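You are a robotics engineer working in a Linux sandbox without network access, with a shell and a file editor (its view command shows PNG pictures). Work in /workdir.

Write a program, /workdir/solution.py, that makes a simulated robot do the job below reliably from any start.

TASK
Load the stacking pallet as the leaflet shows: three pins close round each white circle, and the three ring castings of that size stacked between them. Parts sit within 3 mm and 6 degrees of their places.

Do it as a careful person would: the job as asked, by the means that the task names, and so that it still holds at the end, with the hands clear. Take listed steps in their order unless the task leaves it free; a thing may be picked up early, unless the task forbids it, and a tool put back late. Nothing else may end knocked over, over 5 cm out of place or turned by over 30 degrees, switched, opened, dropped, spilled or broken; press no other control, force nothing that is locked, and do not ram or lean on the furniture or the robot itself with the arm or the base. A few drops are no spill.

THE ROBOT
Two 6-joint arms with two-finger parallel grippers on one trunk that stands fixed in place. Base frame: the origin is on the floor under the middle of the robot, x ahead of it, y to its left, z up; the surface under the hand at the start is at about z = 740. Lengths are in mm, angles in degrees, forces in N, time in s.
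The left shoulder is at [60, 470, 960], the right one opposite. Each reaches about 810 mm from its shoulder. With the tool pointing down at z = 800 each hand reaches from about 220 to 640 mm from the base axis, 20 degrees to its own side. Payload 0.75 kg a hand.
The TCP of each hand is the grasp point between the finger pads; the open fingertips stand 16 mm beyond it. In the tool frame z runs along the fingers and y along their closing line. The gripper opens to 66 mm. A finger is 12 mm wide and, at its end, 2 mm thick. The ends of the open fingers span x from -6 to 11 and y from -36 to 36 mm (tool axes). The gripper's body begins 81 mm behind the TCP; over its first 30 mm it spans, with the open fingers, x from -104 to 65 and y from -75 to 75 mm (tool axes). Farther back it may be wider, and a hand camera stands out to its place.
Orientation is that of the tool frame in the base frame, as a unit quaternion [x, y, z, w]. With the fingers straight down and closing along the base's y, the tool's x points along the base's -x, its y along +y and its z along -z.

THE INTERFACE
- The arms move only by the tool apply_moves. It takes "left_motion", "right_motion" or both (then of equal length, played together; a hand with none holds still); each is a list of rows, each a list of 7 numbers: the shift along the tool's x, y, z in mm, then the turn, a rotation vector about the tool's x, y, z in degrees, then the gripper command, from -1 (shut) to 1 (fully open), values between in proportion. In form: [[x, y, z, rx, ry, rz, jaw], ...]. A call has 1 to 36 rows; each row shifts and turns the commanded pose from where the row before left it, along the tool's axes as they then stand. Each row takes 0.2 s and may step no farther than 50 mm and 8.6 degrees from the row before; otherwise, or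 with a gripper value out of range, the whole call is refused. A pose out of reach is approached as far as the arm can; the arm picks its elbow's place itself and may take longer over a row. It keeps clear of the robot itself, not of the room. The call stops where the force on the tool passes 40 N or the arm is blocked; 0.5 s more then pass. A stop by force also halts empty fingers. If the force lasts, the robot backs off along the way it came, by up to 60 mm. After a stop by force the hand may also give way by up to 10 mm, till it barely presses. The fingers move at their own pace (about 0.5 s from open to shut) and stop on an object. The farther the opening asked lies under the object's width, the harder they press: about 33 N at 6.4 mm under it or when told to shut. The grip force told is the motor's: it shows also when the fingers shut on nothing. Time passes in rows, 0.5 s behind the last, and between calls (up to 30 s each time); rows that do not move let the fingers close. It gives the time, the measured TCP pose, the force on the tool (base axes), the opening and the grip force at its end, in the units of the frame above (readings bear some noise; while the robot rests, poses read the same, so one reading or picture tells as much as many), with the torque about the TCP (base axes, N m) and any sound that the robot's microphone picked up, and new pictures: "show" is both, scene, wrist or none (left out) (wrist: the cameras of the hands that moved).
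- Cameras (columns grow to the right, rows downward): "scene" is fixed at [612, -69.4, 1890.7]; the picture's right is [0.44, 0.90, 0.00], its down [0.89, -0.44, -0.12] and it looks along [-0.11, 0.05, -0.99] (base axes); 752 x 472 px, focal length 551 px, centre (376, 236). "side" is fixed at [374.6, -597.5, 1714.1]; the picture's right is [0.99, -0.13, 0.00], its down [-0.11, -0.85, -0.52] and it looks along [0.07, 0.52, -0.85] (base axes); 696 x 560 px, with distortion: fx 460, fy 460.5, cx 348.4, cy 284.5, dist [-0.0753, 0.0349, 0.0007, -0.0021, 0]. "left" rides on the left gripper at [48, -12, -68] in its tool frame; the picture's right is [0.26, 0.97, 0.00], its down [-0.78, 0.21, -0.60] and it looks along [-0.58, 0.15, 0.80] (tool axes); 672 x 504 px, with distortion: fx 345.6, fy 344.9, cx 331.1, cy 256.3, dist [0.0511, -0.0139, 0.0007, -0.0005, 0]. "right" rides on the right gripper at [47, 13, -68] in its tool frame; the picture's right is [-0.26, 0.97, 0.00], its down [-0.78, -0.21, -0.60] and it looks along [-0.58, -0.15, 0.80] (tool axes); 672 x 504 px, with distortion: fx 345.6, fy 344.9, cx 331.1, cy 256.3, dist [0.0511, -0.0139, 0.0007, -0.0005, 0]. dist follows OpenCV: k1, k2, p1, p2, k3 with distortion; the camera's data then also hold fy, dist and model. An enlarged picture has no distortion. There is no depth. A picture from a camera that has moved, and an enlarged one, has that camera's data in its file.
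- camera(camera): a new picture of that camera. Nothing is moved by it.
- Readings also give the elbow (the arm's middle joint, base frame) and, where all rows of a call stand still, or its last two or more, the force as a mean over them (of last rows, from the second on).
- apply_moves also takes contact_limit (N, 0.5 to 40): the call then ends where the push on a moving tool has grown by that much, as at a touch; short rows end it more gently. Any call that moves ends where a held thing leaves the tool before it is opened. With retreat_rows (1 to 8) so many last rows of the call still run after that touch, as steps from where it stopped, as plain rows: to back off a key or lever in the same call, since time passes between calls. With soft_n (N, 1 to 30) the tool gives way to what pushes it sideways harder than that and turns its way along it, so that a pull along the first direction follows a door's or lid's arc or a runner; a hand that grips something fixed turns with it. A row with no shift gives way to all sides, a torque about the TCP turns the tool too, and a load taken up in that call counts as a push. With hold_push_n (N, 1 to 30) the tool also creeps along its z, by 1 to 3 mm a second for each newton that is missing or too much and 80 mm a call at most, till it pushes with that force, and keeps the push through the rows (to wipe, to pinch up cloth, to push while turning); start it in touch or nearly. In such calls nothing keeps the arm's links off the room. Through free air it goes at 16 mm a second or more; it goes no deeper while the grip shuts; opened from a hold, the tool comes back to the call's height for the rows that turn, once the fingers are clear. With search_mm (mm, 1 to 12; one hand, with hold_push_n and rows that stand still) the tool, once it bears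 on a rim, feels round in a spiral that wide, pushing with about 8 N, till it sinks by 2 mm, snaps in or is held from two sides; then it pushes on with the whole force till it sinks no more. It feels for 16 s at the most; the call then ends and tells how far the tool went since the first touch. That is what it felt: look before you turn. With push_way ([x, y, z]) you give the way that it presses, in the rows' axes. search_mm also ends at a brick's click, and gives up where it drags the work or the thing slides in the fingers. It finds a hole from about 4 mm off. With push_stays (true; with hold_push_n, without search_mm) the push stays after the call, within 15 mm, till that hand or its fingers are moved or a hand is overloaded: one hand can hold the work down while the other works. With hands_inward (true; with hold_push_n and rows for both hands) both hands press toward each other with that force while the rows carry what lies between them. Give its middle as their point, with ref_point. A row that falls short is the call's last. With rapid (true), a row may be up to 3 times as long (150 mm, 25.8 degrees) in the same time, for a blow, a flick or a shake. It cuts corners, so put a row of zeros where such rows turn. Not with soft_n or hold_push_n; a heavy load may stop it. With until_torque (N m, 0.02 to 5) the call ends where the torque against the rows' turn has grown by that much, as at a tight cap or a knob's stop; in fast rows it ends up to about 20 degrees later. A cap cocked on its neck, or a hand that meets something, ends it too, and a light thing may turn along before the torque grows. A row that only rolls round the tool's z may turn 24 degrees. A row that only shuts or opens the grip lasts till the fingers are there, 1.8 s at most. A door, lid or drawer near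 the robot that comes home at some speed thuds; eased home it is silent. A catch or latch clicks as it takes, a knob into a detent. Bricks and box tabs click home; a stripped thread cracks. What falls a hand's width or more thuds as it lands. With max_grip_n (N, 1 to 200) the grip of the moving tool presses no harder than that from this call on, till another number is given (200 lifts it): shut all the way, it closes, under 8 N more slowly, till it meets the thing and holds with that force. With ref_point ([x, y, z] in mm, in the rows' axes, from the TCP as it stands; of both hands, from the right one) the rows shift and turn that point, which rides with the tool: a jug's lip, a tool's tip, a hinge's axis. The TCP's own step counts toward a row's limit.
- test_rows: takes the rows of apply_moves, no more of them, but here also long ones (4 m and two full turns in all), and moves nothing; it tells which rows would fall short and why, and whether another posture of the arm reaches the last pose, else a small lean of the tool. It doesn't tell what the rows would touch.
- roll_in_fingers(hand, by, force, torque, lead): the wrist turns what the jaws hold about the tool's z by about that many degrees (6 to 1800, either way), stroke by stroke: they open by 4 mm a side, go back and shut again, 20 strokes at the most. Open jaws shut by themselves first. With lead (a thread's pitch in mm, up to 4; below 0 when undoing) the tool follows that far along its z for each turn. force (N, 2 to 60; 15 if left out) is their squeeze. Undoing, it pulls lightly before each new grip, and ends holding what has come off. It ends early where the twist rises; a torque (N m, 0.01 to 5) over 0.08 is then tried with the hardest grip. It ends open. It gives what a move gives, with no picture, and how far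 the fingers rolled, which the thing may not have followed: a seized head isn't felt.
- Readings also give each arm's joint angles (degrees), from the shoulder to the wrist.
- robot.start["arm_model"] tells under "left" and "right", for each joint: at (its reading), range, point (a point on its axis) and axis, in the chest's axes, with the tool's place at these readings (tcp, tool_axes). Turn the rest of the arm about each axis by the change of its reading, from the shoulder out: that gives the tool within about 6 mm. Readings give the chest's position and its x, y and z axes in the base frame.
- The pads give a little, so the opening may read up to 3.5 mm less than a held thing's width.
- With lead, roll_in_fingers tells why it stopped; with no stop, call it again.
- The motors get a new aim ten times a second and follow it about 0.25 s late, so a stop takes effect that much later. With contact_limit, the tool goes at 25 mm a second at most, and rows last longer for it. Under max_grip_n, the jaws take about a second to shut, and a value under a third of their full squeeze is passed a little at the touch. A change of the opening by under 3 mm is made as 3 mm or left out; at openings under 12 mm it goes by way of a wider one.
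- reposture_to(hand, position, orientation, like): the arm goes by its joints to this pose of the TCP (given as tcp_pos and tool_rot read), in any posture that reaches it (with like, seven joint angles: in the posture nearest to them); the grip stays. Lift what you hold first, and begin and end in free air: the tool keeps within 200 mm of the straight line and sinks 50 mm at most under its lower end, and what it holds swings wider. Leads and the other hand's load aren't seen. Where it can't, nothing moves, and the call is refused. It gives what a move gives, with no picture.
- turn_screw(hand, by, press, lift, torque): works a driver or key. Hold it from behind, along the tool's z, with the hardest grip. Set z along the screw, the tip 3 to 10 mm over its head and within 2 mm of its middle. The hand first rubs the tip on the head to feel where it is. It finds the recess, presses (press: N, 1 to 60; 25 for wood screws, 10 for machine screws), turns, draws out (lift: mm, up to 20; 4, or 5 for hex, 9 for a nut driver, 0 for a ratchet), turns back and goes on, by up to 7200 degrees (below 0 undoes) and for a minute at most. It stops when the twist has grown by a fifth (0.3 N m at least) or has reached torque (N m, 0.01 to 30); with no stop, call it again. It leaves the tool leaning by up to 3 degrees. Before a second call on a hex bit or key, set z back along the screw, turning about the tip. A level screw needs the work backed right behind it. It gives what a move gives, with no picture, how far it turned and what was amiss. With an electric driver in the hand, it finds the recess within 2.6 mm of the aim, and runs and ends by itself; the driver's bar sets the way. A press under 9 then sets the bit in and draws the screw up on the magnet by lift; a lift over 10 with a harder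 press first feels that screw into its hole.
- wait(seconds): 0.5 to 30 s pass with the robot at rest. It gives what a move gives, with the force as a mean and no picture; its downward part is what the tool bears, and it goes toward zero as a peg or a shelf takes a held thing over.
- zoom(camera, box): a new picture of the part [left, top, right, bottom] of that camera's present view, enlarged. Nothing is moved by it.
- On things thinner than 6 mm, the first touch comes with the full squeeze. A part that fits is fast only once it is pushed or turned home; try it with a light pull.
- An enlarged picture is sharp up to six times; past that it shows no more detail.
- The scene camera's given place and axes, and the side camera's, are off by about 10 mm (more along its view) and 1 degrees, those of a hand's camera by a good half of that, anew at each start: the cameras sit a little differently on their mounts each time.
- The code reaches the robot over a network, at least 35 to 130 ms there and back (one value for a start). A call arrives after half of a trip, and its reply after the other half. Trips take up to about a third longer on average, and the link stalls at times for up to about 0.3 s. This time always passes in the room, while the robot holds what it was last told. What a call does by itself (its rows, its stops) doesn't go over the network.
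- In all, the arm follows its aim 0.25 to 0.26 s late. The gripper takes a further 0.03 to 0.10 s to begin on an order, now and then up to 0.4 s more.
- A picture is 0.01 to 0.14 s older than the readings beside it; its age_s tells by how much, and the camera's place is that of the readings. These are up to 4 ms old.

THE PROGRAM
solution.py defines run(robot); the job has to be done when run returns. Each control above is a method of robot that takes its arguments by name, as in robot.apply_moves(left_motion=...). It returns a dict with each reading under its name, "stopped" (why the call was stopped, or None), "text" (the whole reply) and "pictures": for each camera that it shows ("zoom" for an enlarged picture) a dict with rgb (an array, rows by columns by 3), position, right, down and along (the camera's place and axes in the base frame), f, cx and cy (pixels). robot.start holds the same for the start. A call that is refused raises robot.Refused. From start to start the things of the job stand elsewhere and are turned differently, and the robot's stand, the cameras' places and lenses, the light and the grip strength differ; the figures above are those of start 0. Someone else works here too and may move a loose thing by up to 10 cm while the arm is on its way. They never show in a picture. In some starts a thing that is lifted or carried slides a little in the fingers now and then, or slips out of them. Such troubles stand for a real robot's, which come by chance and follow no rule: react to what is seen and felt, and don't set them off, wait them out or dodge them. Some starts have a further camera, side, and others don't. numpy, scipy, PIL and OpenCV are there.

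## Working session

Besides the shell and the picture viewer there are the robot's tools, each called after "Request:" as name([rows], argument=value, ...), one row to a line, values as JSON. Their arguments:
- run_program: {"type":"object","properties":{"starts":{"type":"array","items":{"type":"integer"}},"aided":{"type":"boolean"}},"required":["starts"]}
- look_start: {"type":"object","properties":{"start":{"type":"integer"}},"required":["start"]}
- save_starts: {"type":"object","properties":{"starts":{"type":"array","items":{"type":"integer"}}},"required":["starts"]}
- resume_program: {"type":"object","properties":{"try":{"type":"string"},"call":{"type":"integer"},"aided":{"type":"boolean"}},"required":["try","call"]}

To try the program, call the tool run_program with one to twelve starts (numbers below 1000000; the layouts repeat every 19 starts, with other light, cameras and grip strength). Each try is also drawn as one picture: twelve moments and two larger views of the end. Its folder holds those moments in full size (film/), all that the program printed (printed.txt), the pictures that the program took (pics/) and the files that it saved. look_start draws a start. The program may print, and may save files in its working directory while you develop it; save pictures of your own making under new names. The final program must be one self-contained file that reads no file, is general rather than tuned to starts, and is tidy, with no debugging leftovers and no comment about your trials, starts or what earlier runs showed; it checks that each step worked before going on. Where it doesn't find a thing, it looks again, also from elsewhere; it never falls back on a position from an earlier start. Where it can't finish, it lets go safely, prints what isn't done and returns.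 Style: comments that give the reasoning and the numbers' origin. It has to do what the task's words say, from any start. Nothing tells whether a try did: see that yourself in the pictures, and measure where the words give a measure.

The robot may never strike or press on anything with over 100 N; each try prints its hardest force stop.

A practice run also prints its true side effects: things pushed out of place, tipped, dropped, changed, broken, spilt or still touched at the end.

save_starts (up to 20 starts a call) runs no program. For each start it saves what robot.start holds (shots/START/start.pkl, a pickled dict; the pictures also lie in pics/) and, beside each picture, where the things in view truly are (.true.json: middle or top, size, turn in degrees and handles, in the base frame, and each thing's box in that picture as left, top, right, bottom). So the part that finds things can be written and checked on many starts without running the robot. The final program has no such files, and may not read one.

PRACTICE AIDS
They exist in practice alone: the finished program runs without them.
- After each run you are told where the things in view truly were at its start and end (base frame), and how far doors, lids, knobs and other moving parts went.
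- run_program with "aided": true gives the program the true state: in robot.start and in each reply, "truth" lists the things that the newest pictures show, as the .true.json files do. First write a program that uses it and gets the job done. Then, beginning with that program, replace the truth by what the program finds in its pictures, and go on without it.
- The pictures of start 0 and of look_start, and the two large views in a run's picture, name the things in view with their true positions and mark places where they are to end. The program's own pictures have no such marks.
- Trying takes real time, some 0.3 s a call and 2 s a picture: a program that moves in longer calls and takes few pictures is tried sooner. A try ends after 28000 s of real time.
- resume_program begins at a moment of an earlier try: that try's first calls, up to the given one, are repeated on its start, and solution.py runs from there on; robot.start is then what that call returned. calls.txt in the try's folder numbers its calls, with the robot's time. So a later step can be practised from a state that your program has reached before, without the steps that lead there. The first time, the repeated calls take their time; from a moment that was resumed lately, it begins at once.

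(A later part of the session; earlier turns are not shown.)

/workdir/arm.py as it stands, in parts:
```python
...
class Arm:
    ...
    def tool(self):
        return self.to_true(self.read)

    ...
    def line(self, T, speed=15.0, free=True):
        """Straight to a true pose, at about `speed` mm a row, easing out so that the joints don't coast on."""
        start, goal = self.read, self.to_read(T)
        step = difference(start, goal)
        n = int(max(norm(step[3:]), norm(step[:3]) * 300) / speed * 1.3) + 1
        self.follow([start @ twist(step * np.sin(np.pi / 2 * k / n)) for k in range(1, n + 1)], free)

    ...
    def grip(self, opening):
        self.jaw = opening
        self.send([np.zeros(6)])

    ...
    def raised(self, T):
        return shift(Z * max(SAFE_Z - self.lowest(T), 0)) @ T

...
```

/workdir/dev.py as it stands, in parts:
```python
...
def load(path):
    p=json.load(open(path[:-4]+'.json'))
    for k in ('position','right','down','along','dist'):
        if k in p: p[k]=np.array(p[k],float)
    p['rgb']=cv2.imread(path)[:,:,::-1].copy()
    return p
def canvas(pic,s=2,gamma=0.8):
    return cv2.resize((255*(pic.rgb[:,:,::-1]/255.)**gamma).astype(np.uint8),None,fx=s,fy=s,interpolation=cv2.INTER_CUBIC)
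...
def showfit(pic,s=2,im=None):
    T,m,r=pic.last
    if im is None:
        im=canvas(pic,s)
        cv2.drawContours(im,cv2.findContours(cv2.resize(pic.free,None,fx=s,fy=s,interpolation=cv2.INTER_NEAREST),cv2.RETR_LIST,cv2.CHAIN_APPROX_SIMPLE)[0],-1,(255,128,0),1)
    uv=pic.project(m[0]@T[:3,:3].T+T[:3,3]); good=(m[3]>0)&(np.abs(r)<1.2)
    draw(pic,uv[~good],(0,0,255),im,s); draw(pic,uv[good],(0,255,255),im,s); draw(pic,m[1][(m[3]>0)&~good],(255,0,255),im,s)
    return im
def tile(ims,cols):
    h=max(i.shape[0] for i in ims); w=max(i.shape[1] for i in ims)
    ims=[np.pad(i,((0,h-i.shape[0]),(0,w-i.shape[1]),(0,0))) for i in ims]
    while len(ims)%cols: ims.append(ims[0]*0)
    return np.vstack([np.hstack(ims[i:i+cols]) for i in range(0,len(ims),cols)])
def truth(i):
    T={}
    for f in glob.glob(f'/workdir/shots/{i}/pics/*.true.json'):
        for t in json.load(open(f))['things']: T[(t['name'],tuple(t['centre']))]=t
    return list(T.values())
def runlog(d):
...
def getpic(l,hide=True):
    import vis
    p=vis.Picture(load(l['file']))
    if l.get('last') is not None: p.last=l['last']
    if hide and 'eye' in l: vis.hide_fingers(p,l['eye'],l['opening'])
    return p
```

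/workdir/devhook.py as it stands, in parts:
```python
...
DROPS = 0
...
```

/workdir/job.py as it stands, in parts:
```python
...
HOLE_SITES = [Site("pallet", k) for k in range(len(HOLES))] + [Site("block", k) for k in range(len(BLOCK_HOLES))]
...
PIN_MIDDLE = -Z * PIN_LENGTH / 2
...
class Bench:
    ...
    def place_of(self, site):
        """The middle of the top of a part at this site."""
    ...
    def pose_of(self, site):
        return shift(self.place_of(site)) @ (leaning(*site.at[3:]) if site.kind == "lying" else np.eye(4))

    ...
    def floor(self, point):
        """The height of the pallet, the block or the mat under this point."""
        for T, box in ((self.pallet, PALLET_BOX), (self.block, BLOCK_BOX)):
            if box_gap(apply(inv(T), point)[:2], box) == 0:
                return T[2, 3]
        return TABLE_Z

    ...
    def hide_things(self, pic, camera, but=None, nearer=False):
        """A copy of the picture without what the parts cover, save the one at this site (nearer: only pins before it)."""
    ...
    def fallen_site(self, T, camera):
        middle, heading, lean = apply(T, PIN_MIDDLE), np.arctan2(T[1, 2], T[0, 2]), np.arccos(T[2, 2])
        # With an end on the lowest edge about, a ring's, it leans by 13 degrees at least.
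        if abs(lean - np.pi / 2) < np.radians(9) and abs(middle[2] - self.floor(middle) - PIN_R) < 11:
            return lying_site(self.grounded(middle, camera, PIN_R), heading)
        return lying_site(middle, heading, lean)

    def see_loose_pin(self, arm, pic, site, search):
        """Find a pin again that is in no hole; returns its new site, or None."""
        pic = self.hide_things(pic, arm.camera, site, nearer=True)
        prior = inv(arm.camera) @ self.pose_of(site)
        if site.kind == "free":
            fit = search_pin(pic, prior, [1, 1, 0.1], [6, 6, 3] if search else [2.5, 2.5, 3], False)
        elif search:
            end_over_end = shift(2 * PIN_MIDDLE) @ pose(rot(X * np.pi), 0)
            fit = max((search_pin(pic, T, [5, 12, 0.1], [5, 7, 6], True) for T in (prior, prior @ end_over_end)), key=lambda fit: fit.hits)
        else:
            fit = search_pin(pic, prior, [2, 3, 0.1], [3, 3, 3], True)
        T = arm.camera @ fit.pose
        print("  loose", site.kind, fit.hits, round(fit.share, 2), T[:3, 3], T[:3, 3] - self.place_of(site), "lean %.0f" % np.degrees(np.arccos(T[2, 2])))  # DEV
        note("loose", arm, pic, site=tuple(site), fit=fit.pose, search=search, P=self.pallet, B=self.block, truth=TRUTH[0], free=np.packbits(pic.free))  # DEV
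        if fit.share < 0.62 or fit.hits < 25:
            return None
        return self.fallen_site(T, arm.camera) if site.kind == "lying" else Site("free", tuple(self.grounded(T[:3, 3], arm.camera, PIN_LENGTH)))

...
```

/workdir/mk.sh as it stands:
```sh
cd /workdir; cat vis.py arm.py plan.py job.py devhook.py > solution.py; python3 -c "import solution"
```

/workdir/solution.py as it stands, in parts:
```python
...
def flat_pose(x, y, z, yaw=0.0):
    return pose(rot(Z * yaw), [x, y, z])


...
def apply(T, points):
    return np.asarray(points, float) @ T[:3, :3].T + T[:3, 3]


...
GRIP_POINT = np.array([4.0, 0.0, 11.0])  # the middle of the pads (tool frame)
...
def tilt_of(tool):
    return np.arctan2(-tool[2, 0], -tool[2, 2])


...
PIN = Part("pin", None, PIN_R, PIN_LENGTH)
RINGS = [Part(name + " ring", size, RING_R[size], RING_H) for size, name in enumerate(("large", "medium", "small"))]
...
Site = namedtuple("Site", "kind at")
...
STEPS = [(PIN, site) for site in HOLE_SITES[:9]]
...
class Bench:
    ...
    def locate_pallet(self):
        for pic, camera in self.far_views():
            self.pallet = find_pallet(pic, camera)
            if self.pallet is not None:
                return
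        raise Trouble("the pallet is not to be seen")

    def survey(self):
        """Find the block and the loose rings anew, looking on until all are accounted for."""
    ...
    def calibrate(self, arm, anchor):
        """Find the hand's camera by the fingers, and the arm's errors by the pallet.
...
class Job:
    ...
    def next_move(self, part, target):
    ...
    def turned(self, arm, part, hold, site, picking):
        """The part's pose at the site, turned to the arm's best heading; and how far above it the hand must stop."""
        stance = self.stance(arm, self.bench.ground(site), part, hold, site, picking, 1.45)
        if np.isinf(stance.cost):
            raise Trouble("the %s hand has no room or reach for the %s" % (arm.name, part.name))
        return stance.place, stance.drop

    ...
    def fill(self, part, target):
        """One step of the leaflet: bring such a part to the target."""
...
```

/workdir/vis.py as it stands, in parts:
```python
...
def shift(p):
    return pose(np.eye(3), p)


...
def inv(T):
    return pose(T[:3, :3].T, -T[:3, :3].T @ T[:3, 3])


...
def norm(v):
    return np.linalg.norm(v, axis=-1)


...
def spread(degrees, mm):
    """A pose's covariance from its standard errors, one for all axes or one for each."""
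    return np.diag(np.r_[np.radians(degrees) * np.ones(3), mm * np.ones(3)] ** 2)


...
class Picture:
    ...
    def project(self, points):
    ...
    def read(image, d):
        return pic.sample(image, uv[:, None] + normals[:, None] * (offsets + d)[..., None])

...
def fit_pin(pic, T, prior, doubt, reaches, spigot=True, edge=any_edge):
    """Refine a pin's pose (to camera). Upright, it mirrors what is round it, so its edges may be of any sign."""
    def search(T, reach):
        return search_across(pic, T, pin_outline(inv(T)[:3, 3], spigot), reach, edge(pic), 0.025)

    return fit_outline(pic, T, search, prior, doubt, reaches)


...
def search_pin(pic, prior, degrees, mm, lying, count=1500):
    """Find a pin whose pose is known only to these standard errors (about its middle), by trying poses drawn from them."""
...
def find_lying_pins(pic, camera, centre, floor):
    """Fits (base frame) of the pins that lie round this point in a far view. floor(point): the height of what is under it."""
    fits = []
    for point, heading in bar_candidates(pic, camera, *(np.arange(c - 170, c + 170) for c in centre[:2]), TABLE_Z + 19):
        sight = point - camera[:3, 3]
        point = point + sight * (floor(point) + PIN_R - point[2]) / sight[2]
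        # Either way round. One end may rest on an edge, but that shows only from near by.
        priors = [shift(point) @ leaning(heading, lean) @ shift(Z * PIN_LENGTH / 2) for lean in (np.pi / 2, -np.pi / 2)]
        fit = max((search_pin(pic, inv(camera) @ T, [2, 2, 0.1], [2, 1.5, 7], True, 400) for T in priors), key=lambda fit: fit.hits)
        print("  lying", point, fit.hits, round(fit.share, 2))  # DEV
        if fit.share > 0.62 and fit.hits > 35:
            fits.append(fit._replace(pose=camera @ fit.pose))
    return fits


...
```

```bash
        print("  grip at", place[:3, :3].T @ arm.offset(place @ hold, GRIP_POINT))  # DEV
        arm.grip(0)
        if abs(arm.opening - part.opening(hold)) > 5:
            print("  opening", arm.opening)  # DEV
            arm.grip(part.opening(hold, PICK_GAP))
            message = "the fingers did not close on the %s" % part.name
            raise bench.lose(site, message) if part is PIN else Trouble(message)
        bench.things.remove((part, site))
        arm.part, arm.hold = part, inv(place) @ arm.tool
        # Closing has drawn hand and part together along the closing line.
        arm.hold[1, 3] += apply(hold, GRIP_POINT)[1] - apply(arm.hold, GRIP_POINT)[1]
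        o = arm.opening  # DEV
        arm.line(shift(Z * 30) @ arm.tool, 6)
        print("  lifted", o, arm.opening, arm.reply[arm.name + "_finger_force"])  # DEV
        bench.see_held(arm, arm.look())
        dev_drop(self, arm)  # DEV
        return True

    def sight(self, arm):
        """Measure the held part and the pallet in one picture."""
        pic = arm.look()
        self.bench.see_held(arm, pic)
        self.bench.see_pallet(arm, pic)

    def bottom(self, arm, place):
        """Where the middle of the held part's underside is, from where it would be at this place."""
        return arm.offset(place @ arm.hold, apply(inv(arm.hold), -Z * arm.part.height))

    def hover(self, arm, place, up):
        arm.settle(shift(Z * up) @ place @ arm.hold, apply(inv(arm.hold), -Z * arm.part.height), 1.2, 4, 3)

    def slide(self, arm, place, command, wanted):
        """Slide the lightly touching part toward `wanted` (mm from the place); returns the new command (likewise)."""
        step = 0.8 * (wanted - self.bottom(arm, place)) * [1, 1, 0]
        goal = np.r_[np.clip((command + step)[:2], -8, 8), command[2]]
        arm.follow([arm.to_read(shift(at) @ place @ arm.hold) for at in np.linspace(command, goal, 4)], free=False)
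        return goal

    def insert_pin(self, arm, place):
        """Feel the spigot into the hole below and push the pin home; True if it went in.

        The hole takes the spigot from about 1.2 mm off and the joints' friction makes the hand wander as much.
        So the spigot is set down lightly (8 mm of the soft arm's command are about 3 N) and slid over the hole.
        """
        mouth = shift(Z * SPIGOT_LENGTH) @ place
        self.hover(arm, mouth, 5)
        # Pressing down makes the arm creep forward by about a millimetre.
        command = -0.8 * place[:3, 0] - 8.5 * Z
        arm.line(shift(command) @ mouth @ arm.hold, 3, free=False)
        for step in range(12):
            now = self.bottom(arm, mouth)
            print("  feel", place[:3, :3].T @ now)  # DEV
            if now[2] > 4:
                return False  # it touched too early: it has slid in the fingers, or stands on something
            # On the hole's chamfer the spigot reads down to 2.8 mm deep. The full push comes only once it goes on sinking.
            if now[2] < -3.3:
                arm.line(shift([*now[:2] / 2, -14]) @ mouth @ arm.hold, 4, free=False)
                print("  push", place[:3, :3].T @ self.bottom(arm, mouth))  # DEV
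                if self.bottom(arm, mouth)[2] < -7:
                    arm.line(shift([*now[:2] / 2, -5]) @ place @ arm.hold, 4, free=False)
                    print("  home", place[:3, :3].T @ self.bottom(arm, mouth))  # DEV
                    return self.bottom(arm, mouth)[2] < -10
            # Aim at the middle first, then on a widening spiral round it.
            command = self.slide(arm, mouth, command, around(0.3 * step, 137.5 * step))
        return False

    def stack_ring(self, arm, place, drop):
        """Lower the ring between the pins, whose cones guide it from 4 mm off, and centre it; True if it went down."""
        mouth = pose(place[:3, :3], [*place[:2, 3], PINS_TOP_Z + RING_H])
        self.hover(arm, mouth, 6)
        print("  over", place[:3, :3].T @ self.bottom(arm, mouth))  # DEV
        arm.line(shift(-Z * 12) @ mouth @ arm.hold, 3, free=False)
        print("  cones", place[:3, :3].T @ self.bottom(arm, mouth))  # DEV
        if self.bottom(arm, mouth)[2] > -4:
            return False
        command = Z * (drop if drop > 2 else -4)
        for _ in range(2):
            arm.line(shift(command) @ place @ arm.hold, 4, free=False)
            print("  down", place[:3, :3].T @ self.bottom(arm, place), round(drop, 1))  # DEV
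            if self.bottom(arm, place)[2] < drop + 3:
                break
            command = command - Z * 5
        else:
            return False
        # Toward the gaps between the pins a ring has more than the 3 mm allowed.
        for _ in range(5):
            if norm(self.bottom(arm, place)[:2]) < 0.9:
                break
            command = self.slide(arm, place, command, np.zeros(3))
            print("  centre", place[:3, :3].T @ self.bottom(arm, place))  # DEV
        print("  let go", self.bottom(arm, place))  # DEV
        return True

    def release(self, arm, site):
        part, arm.part = arm.part, None
        self.bench.things.append((part, site))
        arm.grip(part.opening(arm.hold, self.gap(site, False)))
        arm.line(arm.raised(arm.tool), 10)

    def set_down(self, arm, site):
        """Set the part down on the mat. That it is there is checked as it is picked up again."""
        arm.travel(shift(Z * 25) @ self.turned(arm, arm.part, arm.hold, site, False)[0] @ arm.hold)
        self.bench.see_held(arm, arm.look())
        place = self.turned(arm, arm.part, arm.hold, site, False)[0]
        self.hover(arm, place, 10)
        arm.touch_down(place @ arm.hold)
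        dev_truth(self, arm)  # DEV
        self.release(arm, site)

    def put(self, arm, site):
        """Bring the held part to a site."""
        if site.kind in ("free", "lying"):
            return self.set_down(arm, site)
        part = arm.part
        place, drop = self.turned(arm, part, arm.hold, site, False)
        # A ring hides much of the pallet; from higher up more of it shows.
        arm.travel(shift(Z * 50 * (part is not PIN)) @ arm.backed(place @ arm.hold))
        self.sight(arm)
        for _ in range(4):
            place, drop = self.turned(arm, part, arm.hold, site, False)
            up = SPIGOT_LENGTH + 12 if part is PIN else PINS_TOP_Z + RING_H + 12 - place[2, 3]
            arm.travel(shift(Z * up) @ place @ arm.hold)
            self.sight(arm)
            if self.insert_pin(arm, place) if part is PIN else self.stack_ring(arm, place, drop):
                break
            print("RETRY")  # DEV
            arm.line(shift(Z * up) @ place @ arm.hold, 6)
            self.sight(arm)
        else:
            raise Trouble("the %s does not go into its place" % part.name)
        self.release(arm, site)
        if not self.bench.see_placed(arm, part, site):
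            print("NOT SEEN IN PLACE")  # DEV
            if part is PIN:
                raise self.bench.lose(site, "the pin does not stand in its hole")

    def unload(self, arm):
        """Set down what the hand holds, at the easiest rest that hasn't failed."""
        ground, here = self.bench.ground(), arm.tool[:3, 3]
        rests = {site: 0.0 for site in self.rests(arm.part)}
        if arm.part is PIN:
            for extra, sites in zip((3.0, 6.0), self.mat_rests(here)):
                rests.update(dict.fromkeys(sites, extra))
        for site in rests:
            rests[site] += self.stance(arm, ground, arm.part, arm.hold, site, False, 1.45).cost
            rests[site] += 2 * sum(move.target == site for move in self.failed)
        site = min(rests, key=rests.get)
        self.failed.append(Move(0, arm, arm.hold, site, site))
        print("unload", site.kind, np.array(site.at))  # DEV
        self.put(arm, site)

    def recover(self):
        """Empty the hands and find everything anew."""
        for arm in self.arms:
            if arm.part is not None:
                self.unload(arm)
        self.bench.survey()
        if self.bench.lost:
            self.bench.find_lost_pins()

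    def fill(self, part, target):
        """One step of the leaflet: bring such a part to the target."""
        self.failed, upset = [], False
        for _ in range(ATTEMPTS):
            move = None
            try:
                if upset:
                    self.recover()
                    upset = False
                if (part, target) in self.bench.things:
                    return
                move = self.next_move(part, target)
                if self.pick(move.arm, part, move.hold, move.source):
                    self.put(move.arm, move.target)
            except Trouble as trouble:
                print("Trouble:", trouble)
                upset = True
                self.failed += [move] * (move is not None)
                self.bench.lost += [trouble.lost_at] * (trouble.lost_at is not None)
        raise Trouble("no %s came to its place" % part.name)

    def work(self):
        self.bench.locate_pallet()
        for arm in self.arms:
            self.bench.calibrate(arm, arm is self.arms[0])
        self.bench.survey()
        for part, target in STEPS:
            self.fill(part, target)


def run(robot):
    dev_start(robot)  # DEV
    job = Job(robot)
    try:
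        job.work()
    except Trouble as trouble:
        print("NOT DONE", trouble)
    for arm in job.arms:
        arm.park()
    print("END", sum(step in job.bench.things for step in STEPS))  # DEV
EOF
sed -i 's/^from functools import lru_cache/from functools import lru_cache\nfrom itertools import chain, product/' vis.py
cat >> devhook.py <<'EOF'
TRUTH = [None]
DROPS = 0
def dev_start(robot):
    global RNG
    RNG = np.random.default_rng(int(robot.start["left_tcp_pos"][0] * 10))
    cam = robot.camera
    def camera(**kw):
        r = cam(**kw); TRUTH[0] = r.get("truth"); return r
    try: robot.camera = camera
    except Exception as e: print("no hook", e)
def dev_truth(job, arm):
    if TRUTH[0] is not None:
        arm.look()
        near = sorted(TRUTH[0], key=lambda t: norm(np.array(t["centre"]) - arm.tool[:3, 3]))[:1]
        print("  TRUE", [(t["name"], t["centre"], t.get("tilt")) for t in near], apply(arm.tool @ inv(arm.hold), PIN_MIDDLE))
def dev_drop(job, arm):
    pass
EOF
sh mk.sh; grep -n "chain(" solution.py | head -20
```

```text
855:    def chain(self, q):
880:        J = self.chain(q)[1]
968:        self.aim = self.chain(q + self.lead(q))[0]
991:            self.aim = self.chain(before + self.lead(before))[0]
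996:            before, aim = q, self.chain(q + self.lead(q))[0]
1079:                    U = self.chain(a + (b - a) * share)[0]
1585:        views = chain([(arm, pic)], self.near_views(self.place_of(site), (0, 40)))
1667:        for guess in chain(self.lying_guesses(list(self.lost)), self.standing_guesses(list(self.lost)),
```

```bash
cd /workdir && cat > t2.py <<'EOF'
from dev import *
import solution as S
from solution import *
import sys,io,contextlib
class Rb: pass
LAY=pickle.load(open('layouts.pkl','rb'))
def make(i):
    r=Rb(); r.start=pickle.load(open(f'shots/{i}/start.pkl','rb'))
    job=Job(r); b=job.bench; R,b.pallet,L=LAY[i]
    for a in job.arms: a.leaflet=L
    T=truth(i); pins=[t for t in T if 'pin' in t['name']]; c=np.mean([t['centre'] for t in pins],0)
    b.block=flat_pose(c[0],c[1],762,np.radians(pins[0]['yaw']))
    b.things+=[(RINGS[s],Site('free',(p[0],p[1],756.))) for s,p in R]
    return job
def step(job,part,target):
    b=job.bench
    with contextlib.redirect_stdout(io.StringIO()): m=job.next_move(part,target)
    b.things.remove((part,m.source))
    d=job.turned(m.arm,part,m.hold,m.target,False)[1]
    print('%s%.0f%s:%.1f%s%s'%(m.arm.name[0],np.degrees(tilt_of(m.hold)),"'"*(part is PIN and int(apply(m.hold,GRIP_POINT)[2]>-23)),m.cost,'d%.0f'%d if d>1 else '','!'*(job.most_strain>1.3)),end=' ' if m.target==target else '>',flush=True)
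    b.things.append((part,m.target)); return m
if __name__=='__main__':
  for i in map(int,sys.argv[1:]):
    job=make(i); b=job.bench
    print('start',i,end=': '); t0=time.time()
    for part,target in STEPS:
        try:
          while (part,target) not in b.things: step(job,part,target)
        except Trouble as e: print('TROUBLE',e)
    print('%.0f s'%(time.time()-t0))
EOF
export OMP_NUM_THREADS=1; (timeout 560 python3 t2.py 0 1 2 3 4 5 6 7 8 9 > o1.txt 2>&1 &) ; timeout 560 python3 t2.py 10 11 12 13 14 15 16 17 18 > o2.txt 2>&1; sleep 10; cat o1.txt o2.txt
```

```text
start 0: l42:1.1 l42:1.5 r39:1.6 r36:2.3 r33:1.4 r24:0.2 r24:0.3 r18:0.2 r6:0.0 l12:0.1 l12:0.2 r0:2.2>l12:0.1 r27:4.1d11 l30:1.3 l27:2.6 r12:0.5 l33:2.9>r12:0.4 l36:3.2>r18:0.1 66 s
start 1: r24:2.4>l27:0.2 r24:2.5>l27:0.2 r39:1.2 r36:1.5 r33:0.7 r24:0.2 r24:0.2 r18:0.1 r6:0.0 l12:0.1 l12:0.1 r0:2.1>l12:0.1 r24:4.1d9 l30:1.3 l12:3.2>r33:0.4 r27:2.7>r12:0.5 l39:5.8>r12:0.4 l42:5.9>r12:0.1 93 s
start 2: r24:2.7>l27:0.2 r24:2.6>l27:0.2 r39:2.0 r36:2.2 r33:1.6 r24:0.5 r24:0.3 r18:0.3 r6:0.1 l12:0.2 l12:0.3 r12:2.7>l12:0.1 r24:4.1d9 l30:1.5 l12:3.0>r33:0.4 r12:0.5 l36:2.7>r12:0.3 l36:4.0>r12:0.1 86 s
start 3: r0:3.8>r42:1.7 r24:3.0>l24:0.1 r24:0.5 r24:0.8 r18:0.4 r6:0.1 r6:0.2 r0:0.1 r0:0.1 l24:2.4d3 l30:0.6 r30:1.7 r12:0.5 l0:2.1>r18:0.1 l27:2.3>r18:0.1 r12:2.1 l45:5.9>r6:0.1 l45:5.9>r0:0.0 68 s
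start 4: r24:2.6>l27:0.2 r24:2.6>l27:0.3 r39:1.5 r36:1.7 r33:1.1 r24:0.4 r24:0.3 r18:0.2 r6:0.1 l12:0.2 l12:0.2 r0:2.1>l12:0.1 r24:4.0d9 l30:1.5 l12:2.9>r33:0.4 r12:1.6 l18:2.4>r12:0.3 l36:2.9>r12:0.1 78 s
start 5: l39:0.8 l42:1.3 l42:2.6 l42:3.6 r39:4.3>l30:0.9 r36:1.0 r36:1.4 r30:0.8 r24:0.2 l12:0.3 l18:0.2 r0:2.1>l18:0.1 l30:5.2d15 l30:2.4 r6:2.6>l36:0.6 r33:2.0 l36:4.3>r24:1.8 l45:8.4>r30:0.7 71 s
start 6: r24:2.6>l27:0.2 r24:2.5>l27:0.2 r39:1.9 r36:2.5 r33:1.6 r24:0.4 r24:0.3 r18:0.3 r6:0.1 l12:0.1 l12:0.1 r0:2.1>l12:0.1 r27:4.1d11 l30:1.3 l33:1.0 r30:3.0 l36:3.7>r12:0.3 l42:6.0>r18:0.1 71 s
start 7: r18:3.0>l36:0.7 r18:2.8>l36:0.6 r33:0.6 r30:1.0 r27:0.5 r12:0.2 r18:0.2 r12:0.2 r0:0.0 l18:0.7 l24:0.2 start 10: r33:2.9>l18:0.1 r33:2.7>l18:0.1 r33:2.7>l18:0.1 r18:3.1>l39:0.9 r33:3.0>l18:0.3 r30:0.4 r30:0.7 r27:0.3 r12:0.1 l6:0.0 l0:0.1 r0:2.0>l12:0.0 l18:1.4 l18:1.7 r39:1.4 r36:3.7 l36:3.6>r24:0.6 l48:8.5>r24:0.2 81 s
start 11: l42:0.7 l39:0.7 l33:0.7 r36:2.2 r33:1.4 r24:0.2 r24:0.4 r18:0.2 r6:0.0 l12:0.1 l12:0.2 r0:2.1>l12:0.1 r24:4.5d9 l30:1.5 l30:2.4 r12:0.5 l36:4.2>r12:0.4 l39:5.3>r12:0.1 68 s
start 12: l42:1.2 l42:1.6 l42:1.9 r36:2.7 r33:1.0 r24:0.2 r24:0.3 r18:0.2 r6:0.0 l12:0.1 l12:0.2 r0:2.4>l12:0.0 r24:4.3d9 l30:1.3 l12:3.0>r36:0.5 r12:1.6 l36:3.8>r12:0.4 l45:6.7>r18:0.2 81 s
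start 13: l42:0.8 l42:1.5 l42:1.8 r36:1.7 r33:1.2 r24:0.4 r24:0.4 r18:0.2 r6:0.1 l12:0.1 l12:0.2 r0:2.3>l12:0.1 r24:4.2d9 l30:1.4 l30:2.0 r27:2.8>r12:0.5 l36:5.1>r12:0.4 l36:4.9>r12:0.1 75 s
start 14: r24:2.8>l27:0.2 r24:2.6>l27:0.2 r39:1.8 r36:2.2 r33:1.5 r24:0.5 r24:0.3 r18:0.2 r6:0.0 l12:0.2 l12:0.2 r0:2.1>l12:0.1 r24:4.4d9 l30:1.5 l27:2.9 r12:3.0 l24:2.6>r12:0.4 l36:2.6>r18:0.1 72 s
start 15: r24:2.6>l27:0.2 r24:2.5>l27:0.2 r39:1.9 r36:2.7 r33:1.8 r24:0.4 r24:0.3 r18:0.3 r6:0.1 l12:0.2 l12:0.2 r0:2.1>l12:0.1 r24:4.4d9 l30:1.4 l30:1.8 r12:2.3 l27:2.7>r12:0.4 l33:2.8>r18:0.1 70 s
start 16: r24:2.6>l27:0.2 r24:2.5>l27:0.2 r39:1.5 r36:1.9 r33:1.2 r24:0.3 r24:0.2 r18:0.2 r6:0.0 l12:0.2 l18:0.2 r0:2.1>l18:0.1 r27:4.0d11 l30:1.6 l30:1.9 r12:0.8 l30:2.7>r12:0.3 l30:2.5>r12:0.1 70 s
start 17: l45:2.7 r24:2.6>l27:0.3 r36:2.5 r36:1.6 r33:1.4 r24:0.4 r24:0.3 r18:0.3 r6:0.1 l12:0.1 l12:0.1 r0:2.2>l12:0.1 r27:4.0d11 l30:1.4 l30:1.5 
```

```bash
cd /workdir && cat o1.txt | tail -3; cat > t17.py <<'EOF'
from t2 import *
import vis
ims=[]
for s in (1,3,4,7,8,9):
    L=runlog(f'runs/019_start{s}'); job=make(s); b=job.bench; rings=[t for t in b.things if t[0] is not PIN]
    for k,l in enumerate(L):
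        if l['tag']!='drophand' or L[k-1]['tag']=='drophand' and L[k-1]['target']==l['target']: continue
        t=l['target']; c=np.array(t['centre']); b.pallet,b.block=l['P'],l['B']
        if c[2]<700: continue
        b.things=rings+[(PIN,min(HOLE_SITES,key=lambda h:norm(b.place_of(h)-p))) for n,p in l['things'] if n=='pin']
        z=[m for m in L[:k] if m['tag']=='dropzoom'][-2]
        with contextlib.redirect_stdout(io.StringIO()): fits=find_lying_pins(b.hide_things(Picture(load(z['file'])),z['camera']),z['camera'],z['at'],b.floor)
        fits=[f for f in fits if norm(apply(f.pose,PIN_MIDDLE)-c)<25]
        print('\n',s,'true',c,t['tilt'],t['yaw'],'floor',b.floor(c),'far',[(f.hits,round(f.share,2)) for f in fits])
        if not fits: continue
        site=b.fallen_site(max(fits,key=lambda f:f.hits).pose,z['camera'])
        for m,search in ((l,True),(L[k+1],False)):
            class A: camera=m['tool']@inv(m['eye'])
            S.note=lambda tag,arm,pic,**kw: ims.append(cv2.resize(showfit(pic,1),None,fx=.6,fy=.6,interpolation=cv2.INTER_AREA))
            new=b.see_loose_pin(A,getpic(m),site,search)
            if new: site=new; print('     err',apply(b.pose_of(site),PIN_MIDDLE)-c,np.degrees(site.at[3:]))
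        b.things.append((PIN,site)); t0=time.time(); print('   ',end='')
        target=[h for p,h in STEPS if p is PIN and (p,h) not in b.things][0]
        for _ in range(3):
            if step(job,PIN,target).source!=site: break
            site=b.things[-1][1]; print('[%s]'%site.kind,end='')
        print('%.0f s'%(time.time()-t0))
cv2.imwrite('v/a.png',tile(ims,5))
EOF
OMP_NUM_THREADS=1 timeout 570 python3 t17.py
```

```text
start 5: l39:0.8 l42:1.3 l42:2.6 l42:3.6 r39:4.3>l30:0.9 r36:1.0 r36:1.4 r30:0.8 r24:0.2 l12:0.3 l18:0.2 r0:2.1>l18:0.1 l30:5.2d15 l30:2.4 r6:2.6>l36:0.6 r33:2.0 l36:4.3>r24:1.8 l45:8.4>r30:0.7 71 s
start 6: r24:2.6>l27:0.2 r24:2.5>l27:0.2 r39:1.9 r36:2.5 r33:1.6 r24:0.4 r24:0.3 r18:0.3 r6:0.1 l12:0.1 l12:0.1 r0:2.1>l12:0.1 r27:4.1d11 l30:1.3 l33:1.0 r30:3.0 l36:3.7>r12:0.3 l42:6.0>r18:0.1 71 s
start 7: r18:3.0>l36:0.7 r18:2.8>l36:0.6 r33:0.6 r30:1.0 r27:0.5 r12:0.2 r18:0.2 r12:0.2 r0:0.0 l18:0.7 l24:0.2 
 1 true [474. -10. 771.] 90 -20.0 floor 764.0 far []

 1 true [495. -18. 771.] 90 160.0 floor 764.0 far [(68, np.float64(0.81)), (68, np.float64(0.81))]
  loose lying 70 0.83 [482.3 -47.  771.7] [-1.2  1.2  0.7] lean 88
     err [-0.5  4.2  0. ] [-110.3   90. ]
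  loose lying 60 0.86 [482.5 -47.4 771.2] [ 0.3 -0.3  0.2] lean 90
     err [-0.3  3.9  0. ] [-110.2   90. ]
   r-60':0.4>[free]r24:2.5>[pallet]l27:0.2 [pallet]10 s

 1 true [383.  35. 747.] 90 127.0 floor 740.0 far [(83, np.float64(0.99)), (83, np.float64(0.99)), (69, np.float64(0.82))]
  loose lying 79 0.94 [413.3  62.5 747.5] [1.3 2.1 0.5] lean 86
     err [2.1 5.9 0. ] [38.3 90. ]
  loose lying 81 0.96 [413.1  61.5 746.5] [ 0.1 -1.4 -0.5] lean 89
     err [1.5 5.2 0. ] [37.4 90. ]
   l-54:1.1>[free]l24:0.3 [pallet]r27:2.4>13 s

 1 true [ 499. -234.  769.] 90 112.0 floor 762.0 far []

 3 true [ 310. -241.  758.] 66 -92.0 floor 740.0 far [(78, np.float64(0.93)), (81, np.float64(0.96))]
  loose lying 79 0.87 [ 315.1 -269.8  772.8] [-1.7  4.8 25.8] lean 62
     err [-7.6 -0.2 -2. ] [-66.1  61.8]
  loose lying 77 0.85 [ 314.3 -270.1  775. ] [-0.8 -0.3  2.2] lean 62
     err [-8.  -0.3  0.2] [-66.9  61.8]
   r-60':0.8>[free]r36:1.6 [pallet]r33:2.9 11 s

 3 true [ 287. -231.  747.] 90 19.0 floor 740.0 far [(64, np.float64(0.85)), (58, np.float64(0.64))]
  loose lying 75 0.89 [ 291.1 -266.5  745.7] [ 1.  -4.  -1.3] lean 89
     err [-7.4 -2.2  0. ] [-71.7  90. ]
  loose lying 81 0.96 [ 291.1 -266.5  746.1] [ 0.4  0.4 -0.9] lean 89
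     err [-7.6 -2.1  0. ] [-71.7  90. ]
   r66:2.6>[free]r24:0.2 [pallet]r24:0.3 10 s

 3 true [412. -56. 747.] 90 52.0 floor 740.0 far []

 4 true [452.  23. 771.] 90 13.0 floor 764.0 far [(73, np.float64(0.87)), (74, np.float64(0.88))]
  loose lying 70 0.93 [466.3  -0.7 766.5] [ 3.7  0.9 -4.5] lean 96
     err [ 4.9 10.6  0. ] [-75.  90.]
  loose lying 75 0.89 [463.9  -0.3 771.2] [-2.2  0.4  0.2] lean 91
     err [ 3.7 11.1  0. ] [-76.3  90. ]
   r-48':0.6>[free]l39:0.6 [pallet]r27:2.5>13 s

 7 true [136. -65. 747.] 90 -178.0 floor 740.0 far []

 7 true [484. -51. 771.] 90 -107.0 floor 764.0 far [(74, np.float64(0.88)), (74, np.float64(0.88))]
  loose lying 80 0.95 [520.6 -65.3 770.8] [ 0.1 -0.2 -0.2] lean 91
     err [ 2.7 -4.3  0. ] [-16.2  90. ]
  loose lying 79 0.94 [521.1 -64.5 771.6] [0.4 0.7 0.6] lean 90
     err [ 3.4 -3.3  0. ] [-16.4  90. ]
   r-114:2.7>[lying]r54:0.2>[free]l12:0.1 [pallet]30 s

 7 true [487. -43. 771.] 90 73.0 floor 764.0 far [(77, np.float64(0.92))]
  loose lying 78 0.93 [523.4 -56.7 771.4] [0.4 0.1 0.4] lean 88
     err [ 2.2 -3.3  0. ] [-17.2  90. ]
  loose lying 74 0.88 [523.7 -56.2 770.9] [ 0.5  0.7 -0.1] lean 90
     err [ 2.7 -3.1  0. ] [-16.5  90. ]
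   r-126:2.7>[lying]r60':0.4>[free]r33:2.7>[pallet]32 s

 7 true [462. -83. 771.] 90 -9.0 floor 764.0 far [(78, np.float64(0.93)), (80, np.float64(0.95))]
  loose lying 75 0.89 [ 457.  -122.6  779. ] [-2.2 -0.1  8. ] lean 83
     err [ 2.5 -4.3  0. ] [-100.6   90. ]
  loose lying 79 0.94 [ 457.5 -122.3  774.3] [-0.5 -0.1  3.3] lean 86
     err [ 2.2 -4.2  0. ] [-100.1   90. ]
   r-60':0.5>[free]r18:2.9>[pallet]l39:0.7 [pallet]11 s
```

```bash
cd /workdir && cat > t18.py <<'EOF'
from t2 import *
ims=[]
for s,cs in ((1,[(474,-10),(499,-234)]),(3,[(412,-56)]),(7,[(136,-65)])):
    L=runlog(f'runs/019_start{s}'); job=make(s); b=job.bench
    for k,l in enumerate(L):
        if l['tag']!='drophand' or L[k-1]['tag']=='drophand' and L[k-1]['target']==l['target']: continue
        t=l['target']; c=np.array(t['centre']); b.pallet,b.block=l['P'],l['B']
        if not any(norm(c[:2]-q)<2 for q in cs): continue
        b.things=[(PIN,min(HOLE_SITES,key=lambda h:norm(b.place_of(h)-p))) for n,p in l['things'] if n=='pin']
        z=[m for m in L[:k] if m['tag']=='dropzoom'][-2]
        p=b.hide_things(Picture(load(z['file'])),z['camera'])
        print(s,c,z['at']); fits=find_lying_pins(p,z['camera'],z['at'],b.floor)
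        im=canvas(p,1); cv2.drawContours(im,cv2.findContours(p.free,cv2.RETR_LIST,cv2.CHAIN_APPROX_SIMPLE)[0],-1,(255,128,0),1)
        cv2.circle(im,tuple(p.project(apply(inv(z['camera']),c)).astype(int).tolist()),70,(0,0,255),1)
        ims+=[im,canvas(getpic(l),1)]
cv2.imwrite('v/a.png',cv2.resize(tile(ims,4),None,fx=.7,fy=.7,interpolation=cv2.INTER_AREA))
EOF
OMP_NUM_THREADS=1 timeout 570 python3 t18.py
```

```text
1 [474. -10. 771.] [484.7  19.1 862.6]
  lying [468.4 -16.5 771. ] 50 0.6
  lying [479.3   8.3 771. ] 47 0.56
  lying [583.2 187.9 747. ] 22 0.24
  lying [534.7 187.9 747. ] 25 0.3
1 [ 499. -234.  769.] [ 456.9 -229.2  860. ]
  lying [ 497.8 -232.2  769. ] 50 0.6
  lying [ 485.3 -188.5  747. ] 36 0.43
  lying [ 521.6 -223.3  769. ] 49 0.58
  lying [ 510.6 -186.5  747. ] 38 0.45
3 [412. -56. 747.] [ 351.2 -319.2  830.6]
  lying [ 278.  -227.9  747. ] 64 0.85
  lying [ 287.1 -252.2  747. ] 58 0.64
  lying [ 270.9 -203.7  747. ] 39 0.58
7 [136. -65. 747.] [467.2 -60.  832.8]
```

View /workdir/v/a.png

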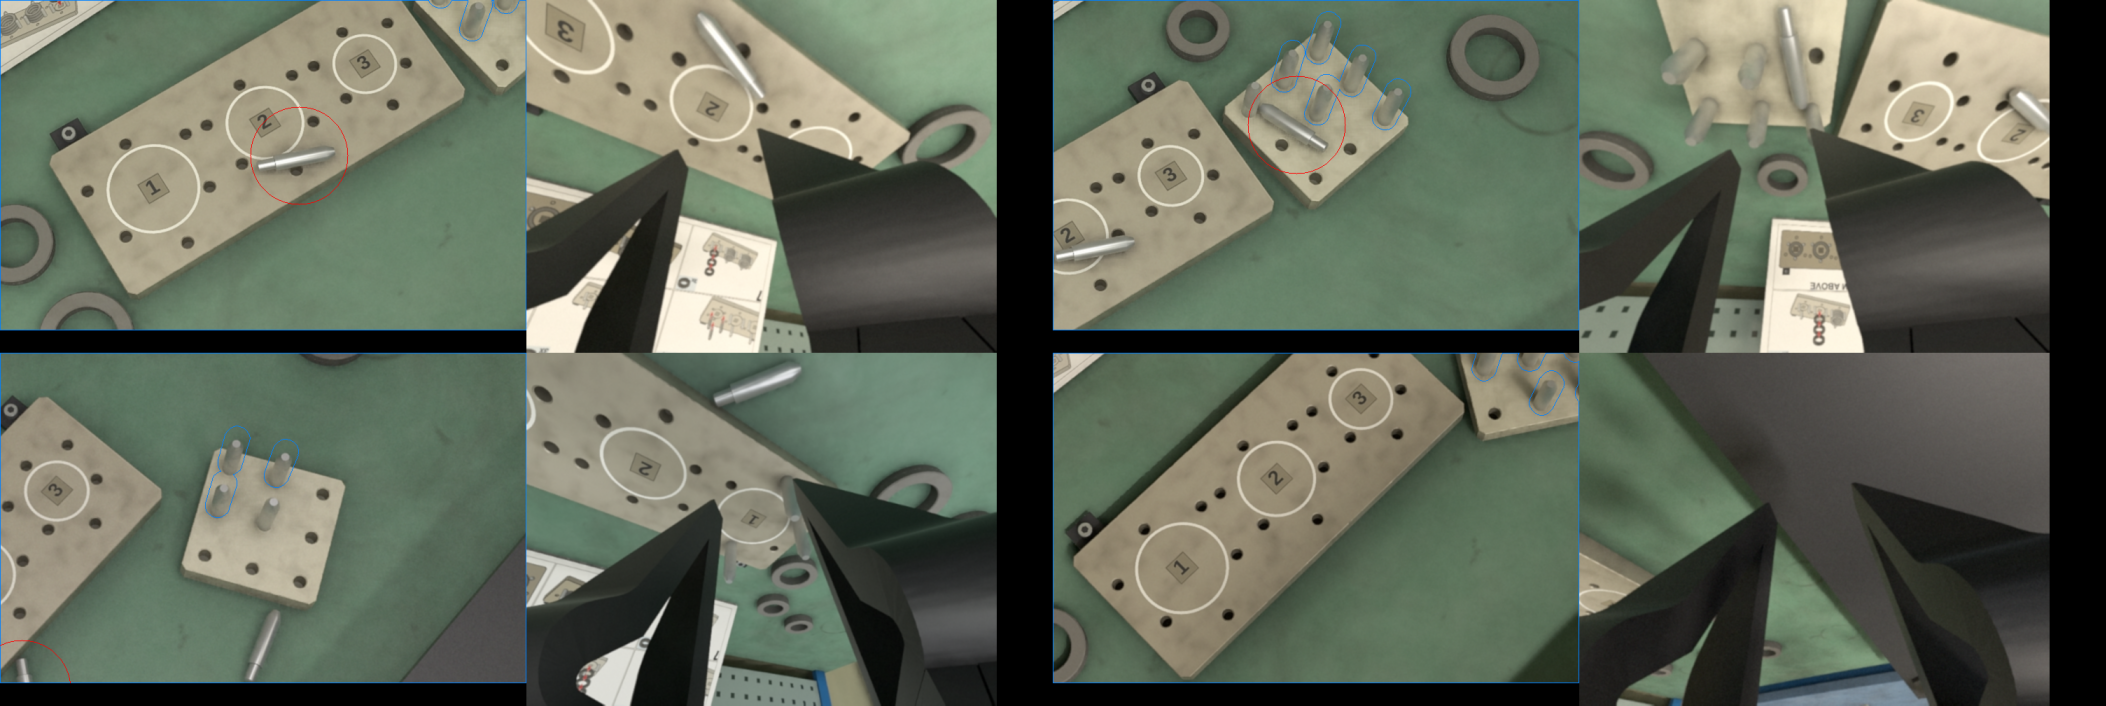

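```bash
cd /workdir && python3 - <<'EOF'
v=open('vis.py').read()
old='''        fit = max((search_pin(pic, inv(camera) @ T, [2, 2, 0.1], [2, 1.5, 7], True, 400) for T in priors), key=lambda fit: fit.hits)
'''
new='''        fit = max((search_pin(pic, inv(camera) @ T, [3, 2, 0.1], [2, 1.5, 12], True, 800) for T in priors), key=lambda fit: fit.hits)
        fit = search_pin(pic, fit.pose, [2, 2, 0.1], [2, 1, 3], True, 400)
'''
assert old in v
v=v.replace(old,new).replace("if fit.share > 0.62 and fit.hits > 35:","if fit.share > 0.58 and fit.hits > 35:")
open('vis.py','w').write(v)
EOF
sh mk.sh; OMP_NUM_THREADS=1 timeout 570 python3 t18.py; cat > t19.py <<'EOF'
from t2 import *
ims=[]
for s,cs in ((1,[(474,-10),(499,-234)]),):
    L=runlog(f'runs/019_start{s}'); job=make(s); b=job.bench
    for k,l in enumerate(L):
        if l['tag']!='drophand' or L[k-1]['tag']=='drophand' and L[k-1]['target']==l['target']: continue
        t=l['target']; c=np.array(t['centre']); b.pallet,b.block=l['P'],l['B']
        if not any(norm(c[:2]-q)<2 for q in cs): continue
        z=[m for m in L[:k] if m['tag']=='dropzoom'][-2]
        p=Picture(load(z['file']))
        fits=find_lying_pins(p,z['camera'],z['at'],b.floor)
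        f=max(fits,key=lambda f:f.hits); T=inv(z['camera'])@f.pose
        fit_pin(p,T,T,spread(1,1),(2.5,),True,grey_edge)
        u=(p.project(apply(T,PIN_MIDDLE))*5).astype(int)
        ims.append(showfit(p,5)[u[1]-350:u[1]+350,u[0]-350:u[0]+350])
cv2.imwrite('v/a.png',tile(ims,2))
EOF
python3 t19.py
```

```text
1 [474. -10. 771.] [484.7  19.1 862.6]
  lying [468.4 -16.5 771. ] 50 0.6
  lying [479.3   8.3 771. ] 50 0.6
  lying [583.2 187.9 747. ] 23 0.25
  lying [534.7 187.9 747. ] 23 0.25
1 [ 499. -234.  769.] [ 456.9 -229.2  860. ]
  lying [ 497.8 -232.2  769. ] 51 0.61
  lying [ 485.3 -188.5  747. ] 38 0.45
  lying [ 521.6 -223.3  769. ] 50 0.6
  lying [ 510.6 -186.5  747. ] 35 0.42
3 [412. -56. 747.] [ 351.2 -319.2  830.6]
  lying [ 278.  -227.9  747. ] 64 0.84
  lying [ 287.1 -252.2  747. ] 64 0.84
  lying [ 270.9 -203.7  747. ] 63 0.84
7 [136. -65. 747.] [467.2 -60.  832.8]
  lying [468.4 -16.5 771. ] 50 0.6
  lying [479.3   8.3 771. ] 50 0.6
  lying [583.2 187.9 747. ] 23 0.25
  lying [534.7 187.9 747. ] 23 0.25
  lying [ 497.8 -232.2  769. ] 51 0.61
  lying [ 485.3 -188.5  747. ] 38 0.45
  lying [ 521.6 -223.3  769. ] 50 0.6
  lying [ 558.2 -304.5  769. ] 30 0.36
  lying [ 551.3 -260.9  769. ] 32 0.38
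  lying [ 510.6 -186.5  747. ] 35 0.42
  lying [ 506.7 -267.8  769. ] 28 0.33
```

View /workdir/v/a.png

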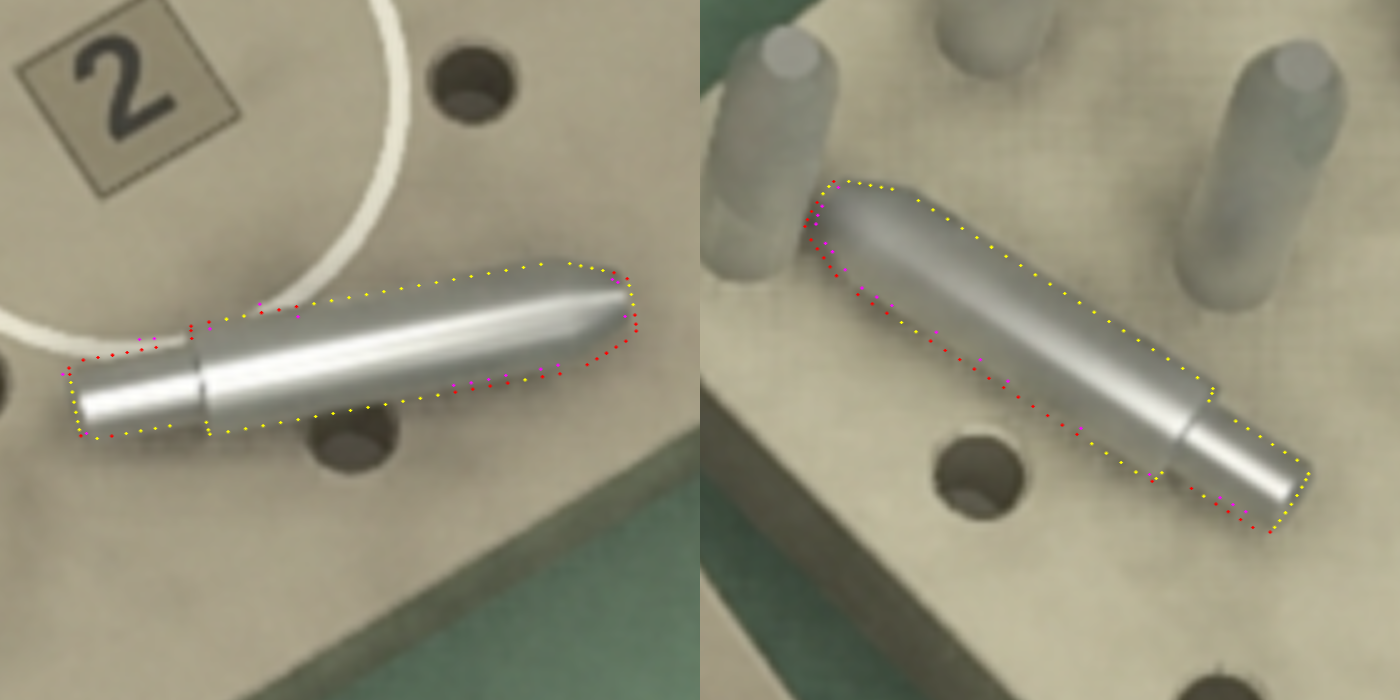

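```bash
cd /workdir && python3 - <<'EOF'
v=open('vis.py').read()
v=v.replace("        if fit.share > 0.58 and fit.hits > 35:","        # Its shaded side may merge with a board, so half of the outline will do.\n        if fit.share > 0.52 and fit.hits > 35:")
open('vis.py','w').write(v)
j=open('job.py').read()
j=j.replace("if fit.share < 0.62 or fit.hits < 25:","if fit.share < 0.55 or fit.hits < 25:")
open('job.py','w').write(j)
d=open('devhook.py').read()
d=d.replace('''def dev_drop(job, arm):
    pass
''','''COUNT = {"pin": 0, "ring": 0}
def dev_drop(job, arm):
    kind = "pin" if arm.part is PIN else "ring"
    if COUNT[kind] >= DROPS[kind] or RNG.random() > 0.5 or abs(tilt_of(arm.hold)) > 0.85: return
    COUNT[kind] += 1
    up = RNG.uniform(0, 50); side = RNG.uniform(0, 120) if up > 15 else 0
    arm.line(arm.raised(shift(Z * up) @ arm.tool) if side else shift(Z * up) @ arm.tool, 15)
    way = job.bench.pallet[:3, 3] - arm.tool[:3, 3]; way[2] = 0
    if side: arm.line(shift(side * way / norm(way)) @ arm.tool, 15)
    print("FAKE DROP", arm.part.name, arm.tool[:3, 3])
    part, arm.part = arm.part, None
    arm.grip(arm.opening + 8); arm.part = part; arm.grip(0)
''').replace("DROPS = 0","DROPS = {'pin': 3, 'ring': 0}")
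open('devhook.py','w').write(d)
EOF
sed -i 's/^        self.fill(part, target)$/&/' job.py; sh mk.sh; OMP_NUM_THREADS=1 timeout 570 python3 t17.py 2>&1 | head -24
```

```text
 1 true [474. -10. 771.] 90 -20.0 floor 764.0 far [(50, np.float64(0.6)), (50, np.float64(0.6))]
  loose lying 67 0.8 [461.8 -38.8 768.2] [ 1.7  0.6 -2.8] lean 91
     err [-0.7  4.2  0. ] [-110.1   90. ]
  loose lying 54 0.81 [461.2 -39.3 769.8] [ 0.1 -0.2 -1.2] lean 90
     err [-1.   3.8  0. ] [-110.1   90. ]
   r-60':0.6>[free]r24:2.5>[pallet]l27:0.2 [pallet]11 s

 1 true [495. -18. 771.] 90 160.0 floor 764.0 far [(68, np.float64(0.81)), (67, np.float64(0.8))]
  loose lying 70 0.83 [482.3 -47.  771.8] [-1.1  1.2  0.8] lean 88
     err [-0.5  4.2  0. ] [-110.4   90. ]
  loose lying 60 0.86 [482.4 -47.4 771.4] [ 0.2 -0.3  0.4] lean 89
     err [-0.3  3.9  0. ] [-110.2   90. ]
   r-60':0.4>[free]r24:2.5>[pallet]l27:0.2 [pallet]11 s

 1 true [383.  35. 747.] 90 127.0 floor 740.0 far [(83, np.float64(0.99)), (84, np.float64(1.0)), (83, np.float64(0.99))]
  loose lying 79 0.94 [413.2  62.5 747.7] [1.4 1.9 0.7] lean 86
     err [2.1 5.9 0. ] [38.3 90. ]
  loose lying 82 0.98 [413.   61.5 746.6] [ 0.1 -1.4 -0.4] lean 89
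     err [1.5 5.2 0. ] [37.4 90. ]
   l-54:1.1>[free]l24:0.3 [pallet]r27:2.4>13 s

 1 true [ 499. -234.  769.] 90 112.0 floor 762.0 far [(51, np.float64(0.61)), (50, np.float64(0.6))]
  loose lying 56 0.67 [ 535.8 -215.2  762. ] [ 3.3  0.8 -7. ] lean 92
```

```bash
cd /workdir && OMP_NUM_THREADS=1 timeout 100 python3 t17.py 2>&1 | sed -n 22,34p
```

```text
 1 true [ 499. -234.  769.] 90 112.0 floor 762.0 far [(51, np.float64(0.61)), (50, np.float64(0.6))]
  loose lying 56 0.67 [ 535.8 -215.2  762. ] [ 3.3  0.8 -7. ] lean 92
     err [2. 5. 0.] [22.3 90. ]
  loose lying 63 0.75 [ 534.  -216.2  766.7] [ 0.2 -0.6 -2.3] lean 91
     err [1.4 4.6 0. ] [21.8 90. ]
   r24:2.4>4 s

 3 true [ 310. -241.  758.] 66 -92.0 floor 740.0 far [(78, np.float64(0.93)), (78, np.float64(0.93))]
  loose lying 79 0.87 [ 315.1 -269.8  772.6] [-1.7  4.8 25.6] lean 62
     err [-7.6 -0.2 -2.2] [-66.   61.9]
  loose lying 77 0.85 [ 314.3 -270.1  774.9] [-0.9 -0.3  2.4] lean 62
     err [-8.  -0.3  0.2] [-66.9  61.8]
```

```bash
cd /workdir && cat > exp.py <<'EOF'


STEPS_ALL = STEPS
def _work(self):
    self.bench.locate_pallet()
    for arm in self.arms:
        self.bench.calibrate(arm, arm is self.arms[0])
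    self.bench.survey()
    for part, target in STEPS[:6]:
        self.fill(part, target)
Job.work = _work
EOF
sh mk.sh; cat exp.py >> solution.py
```

```text
(no output)
```

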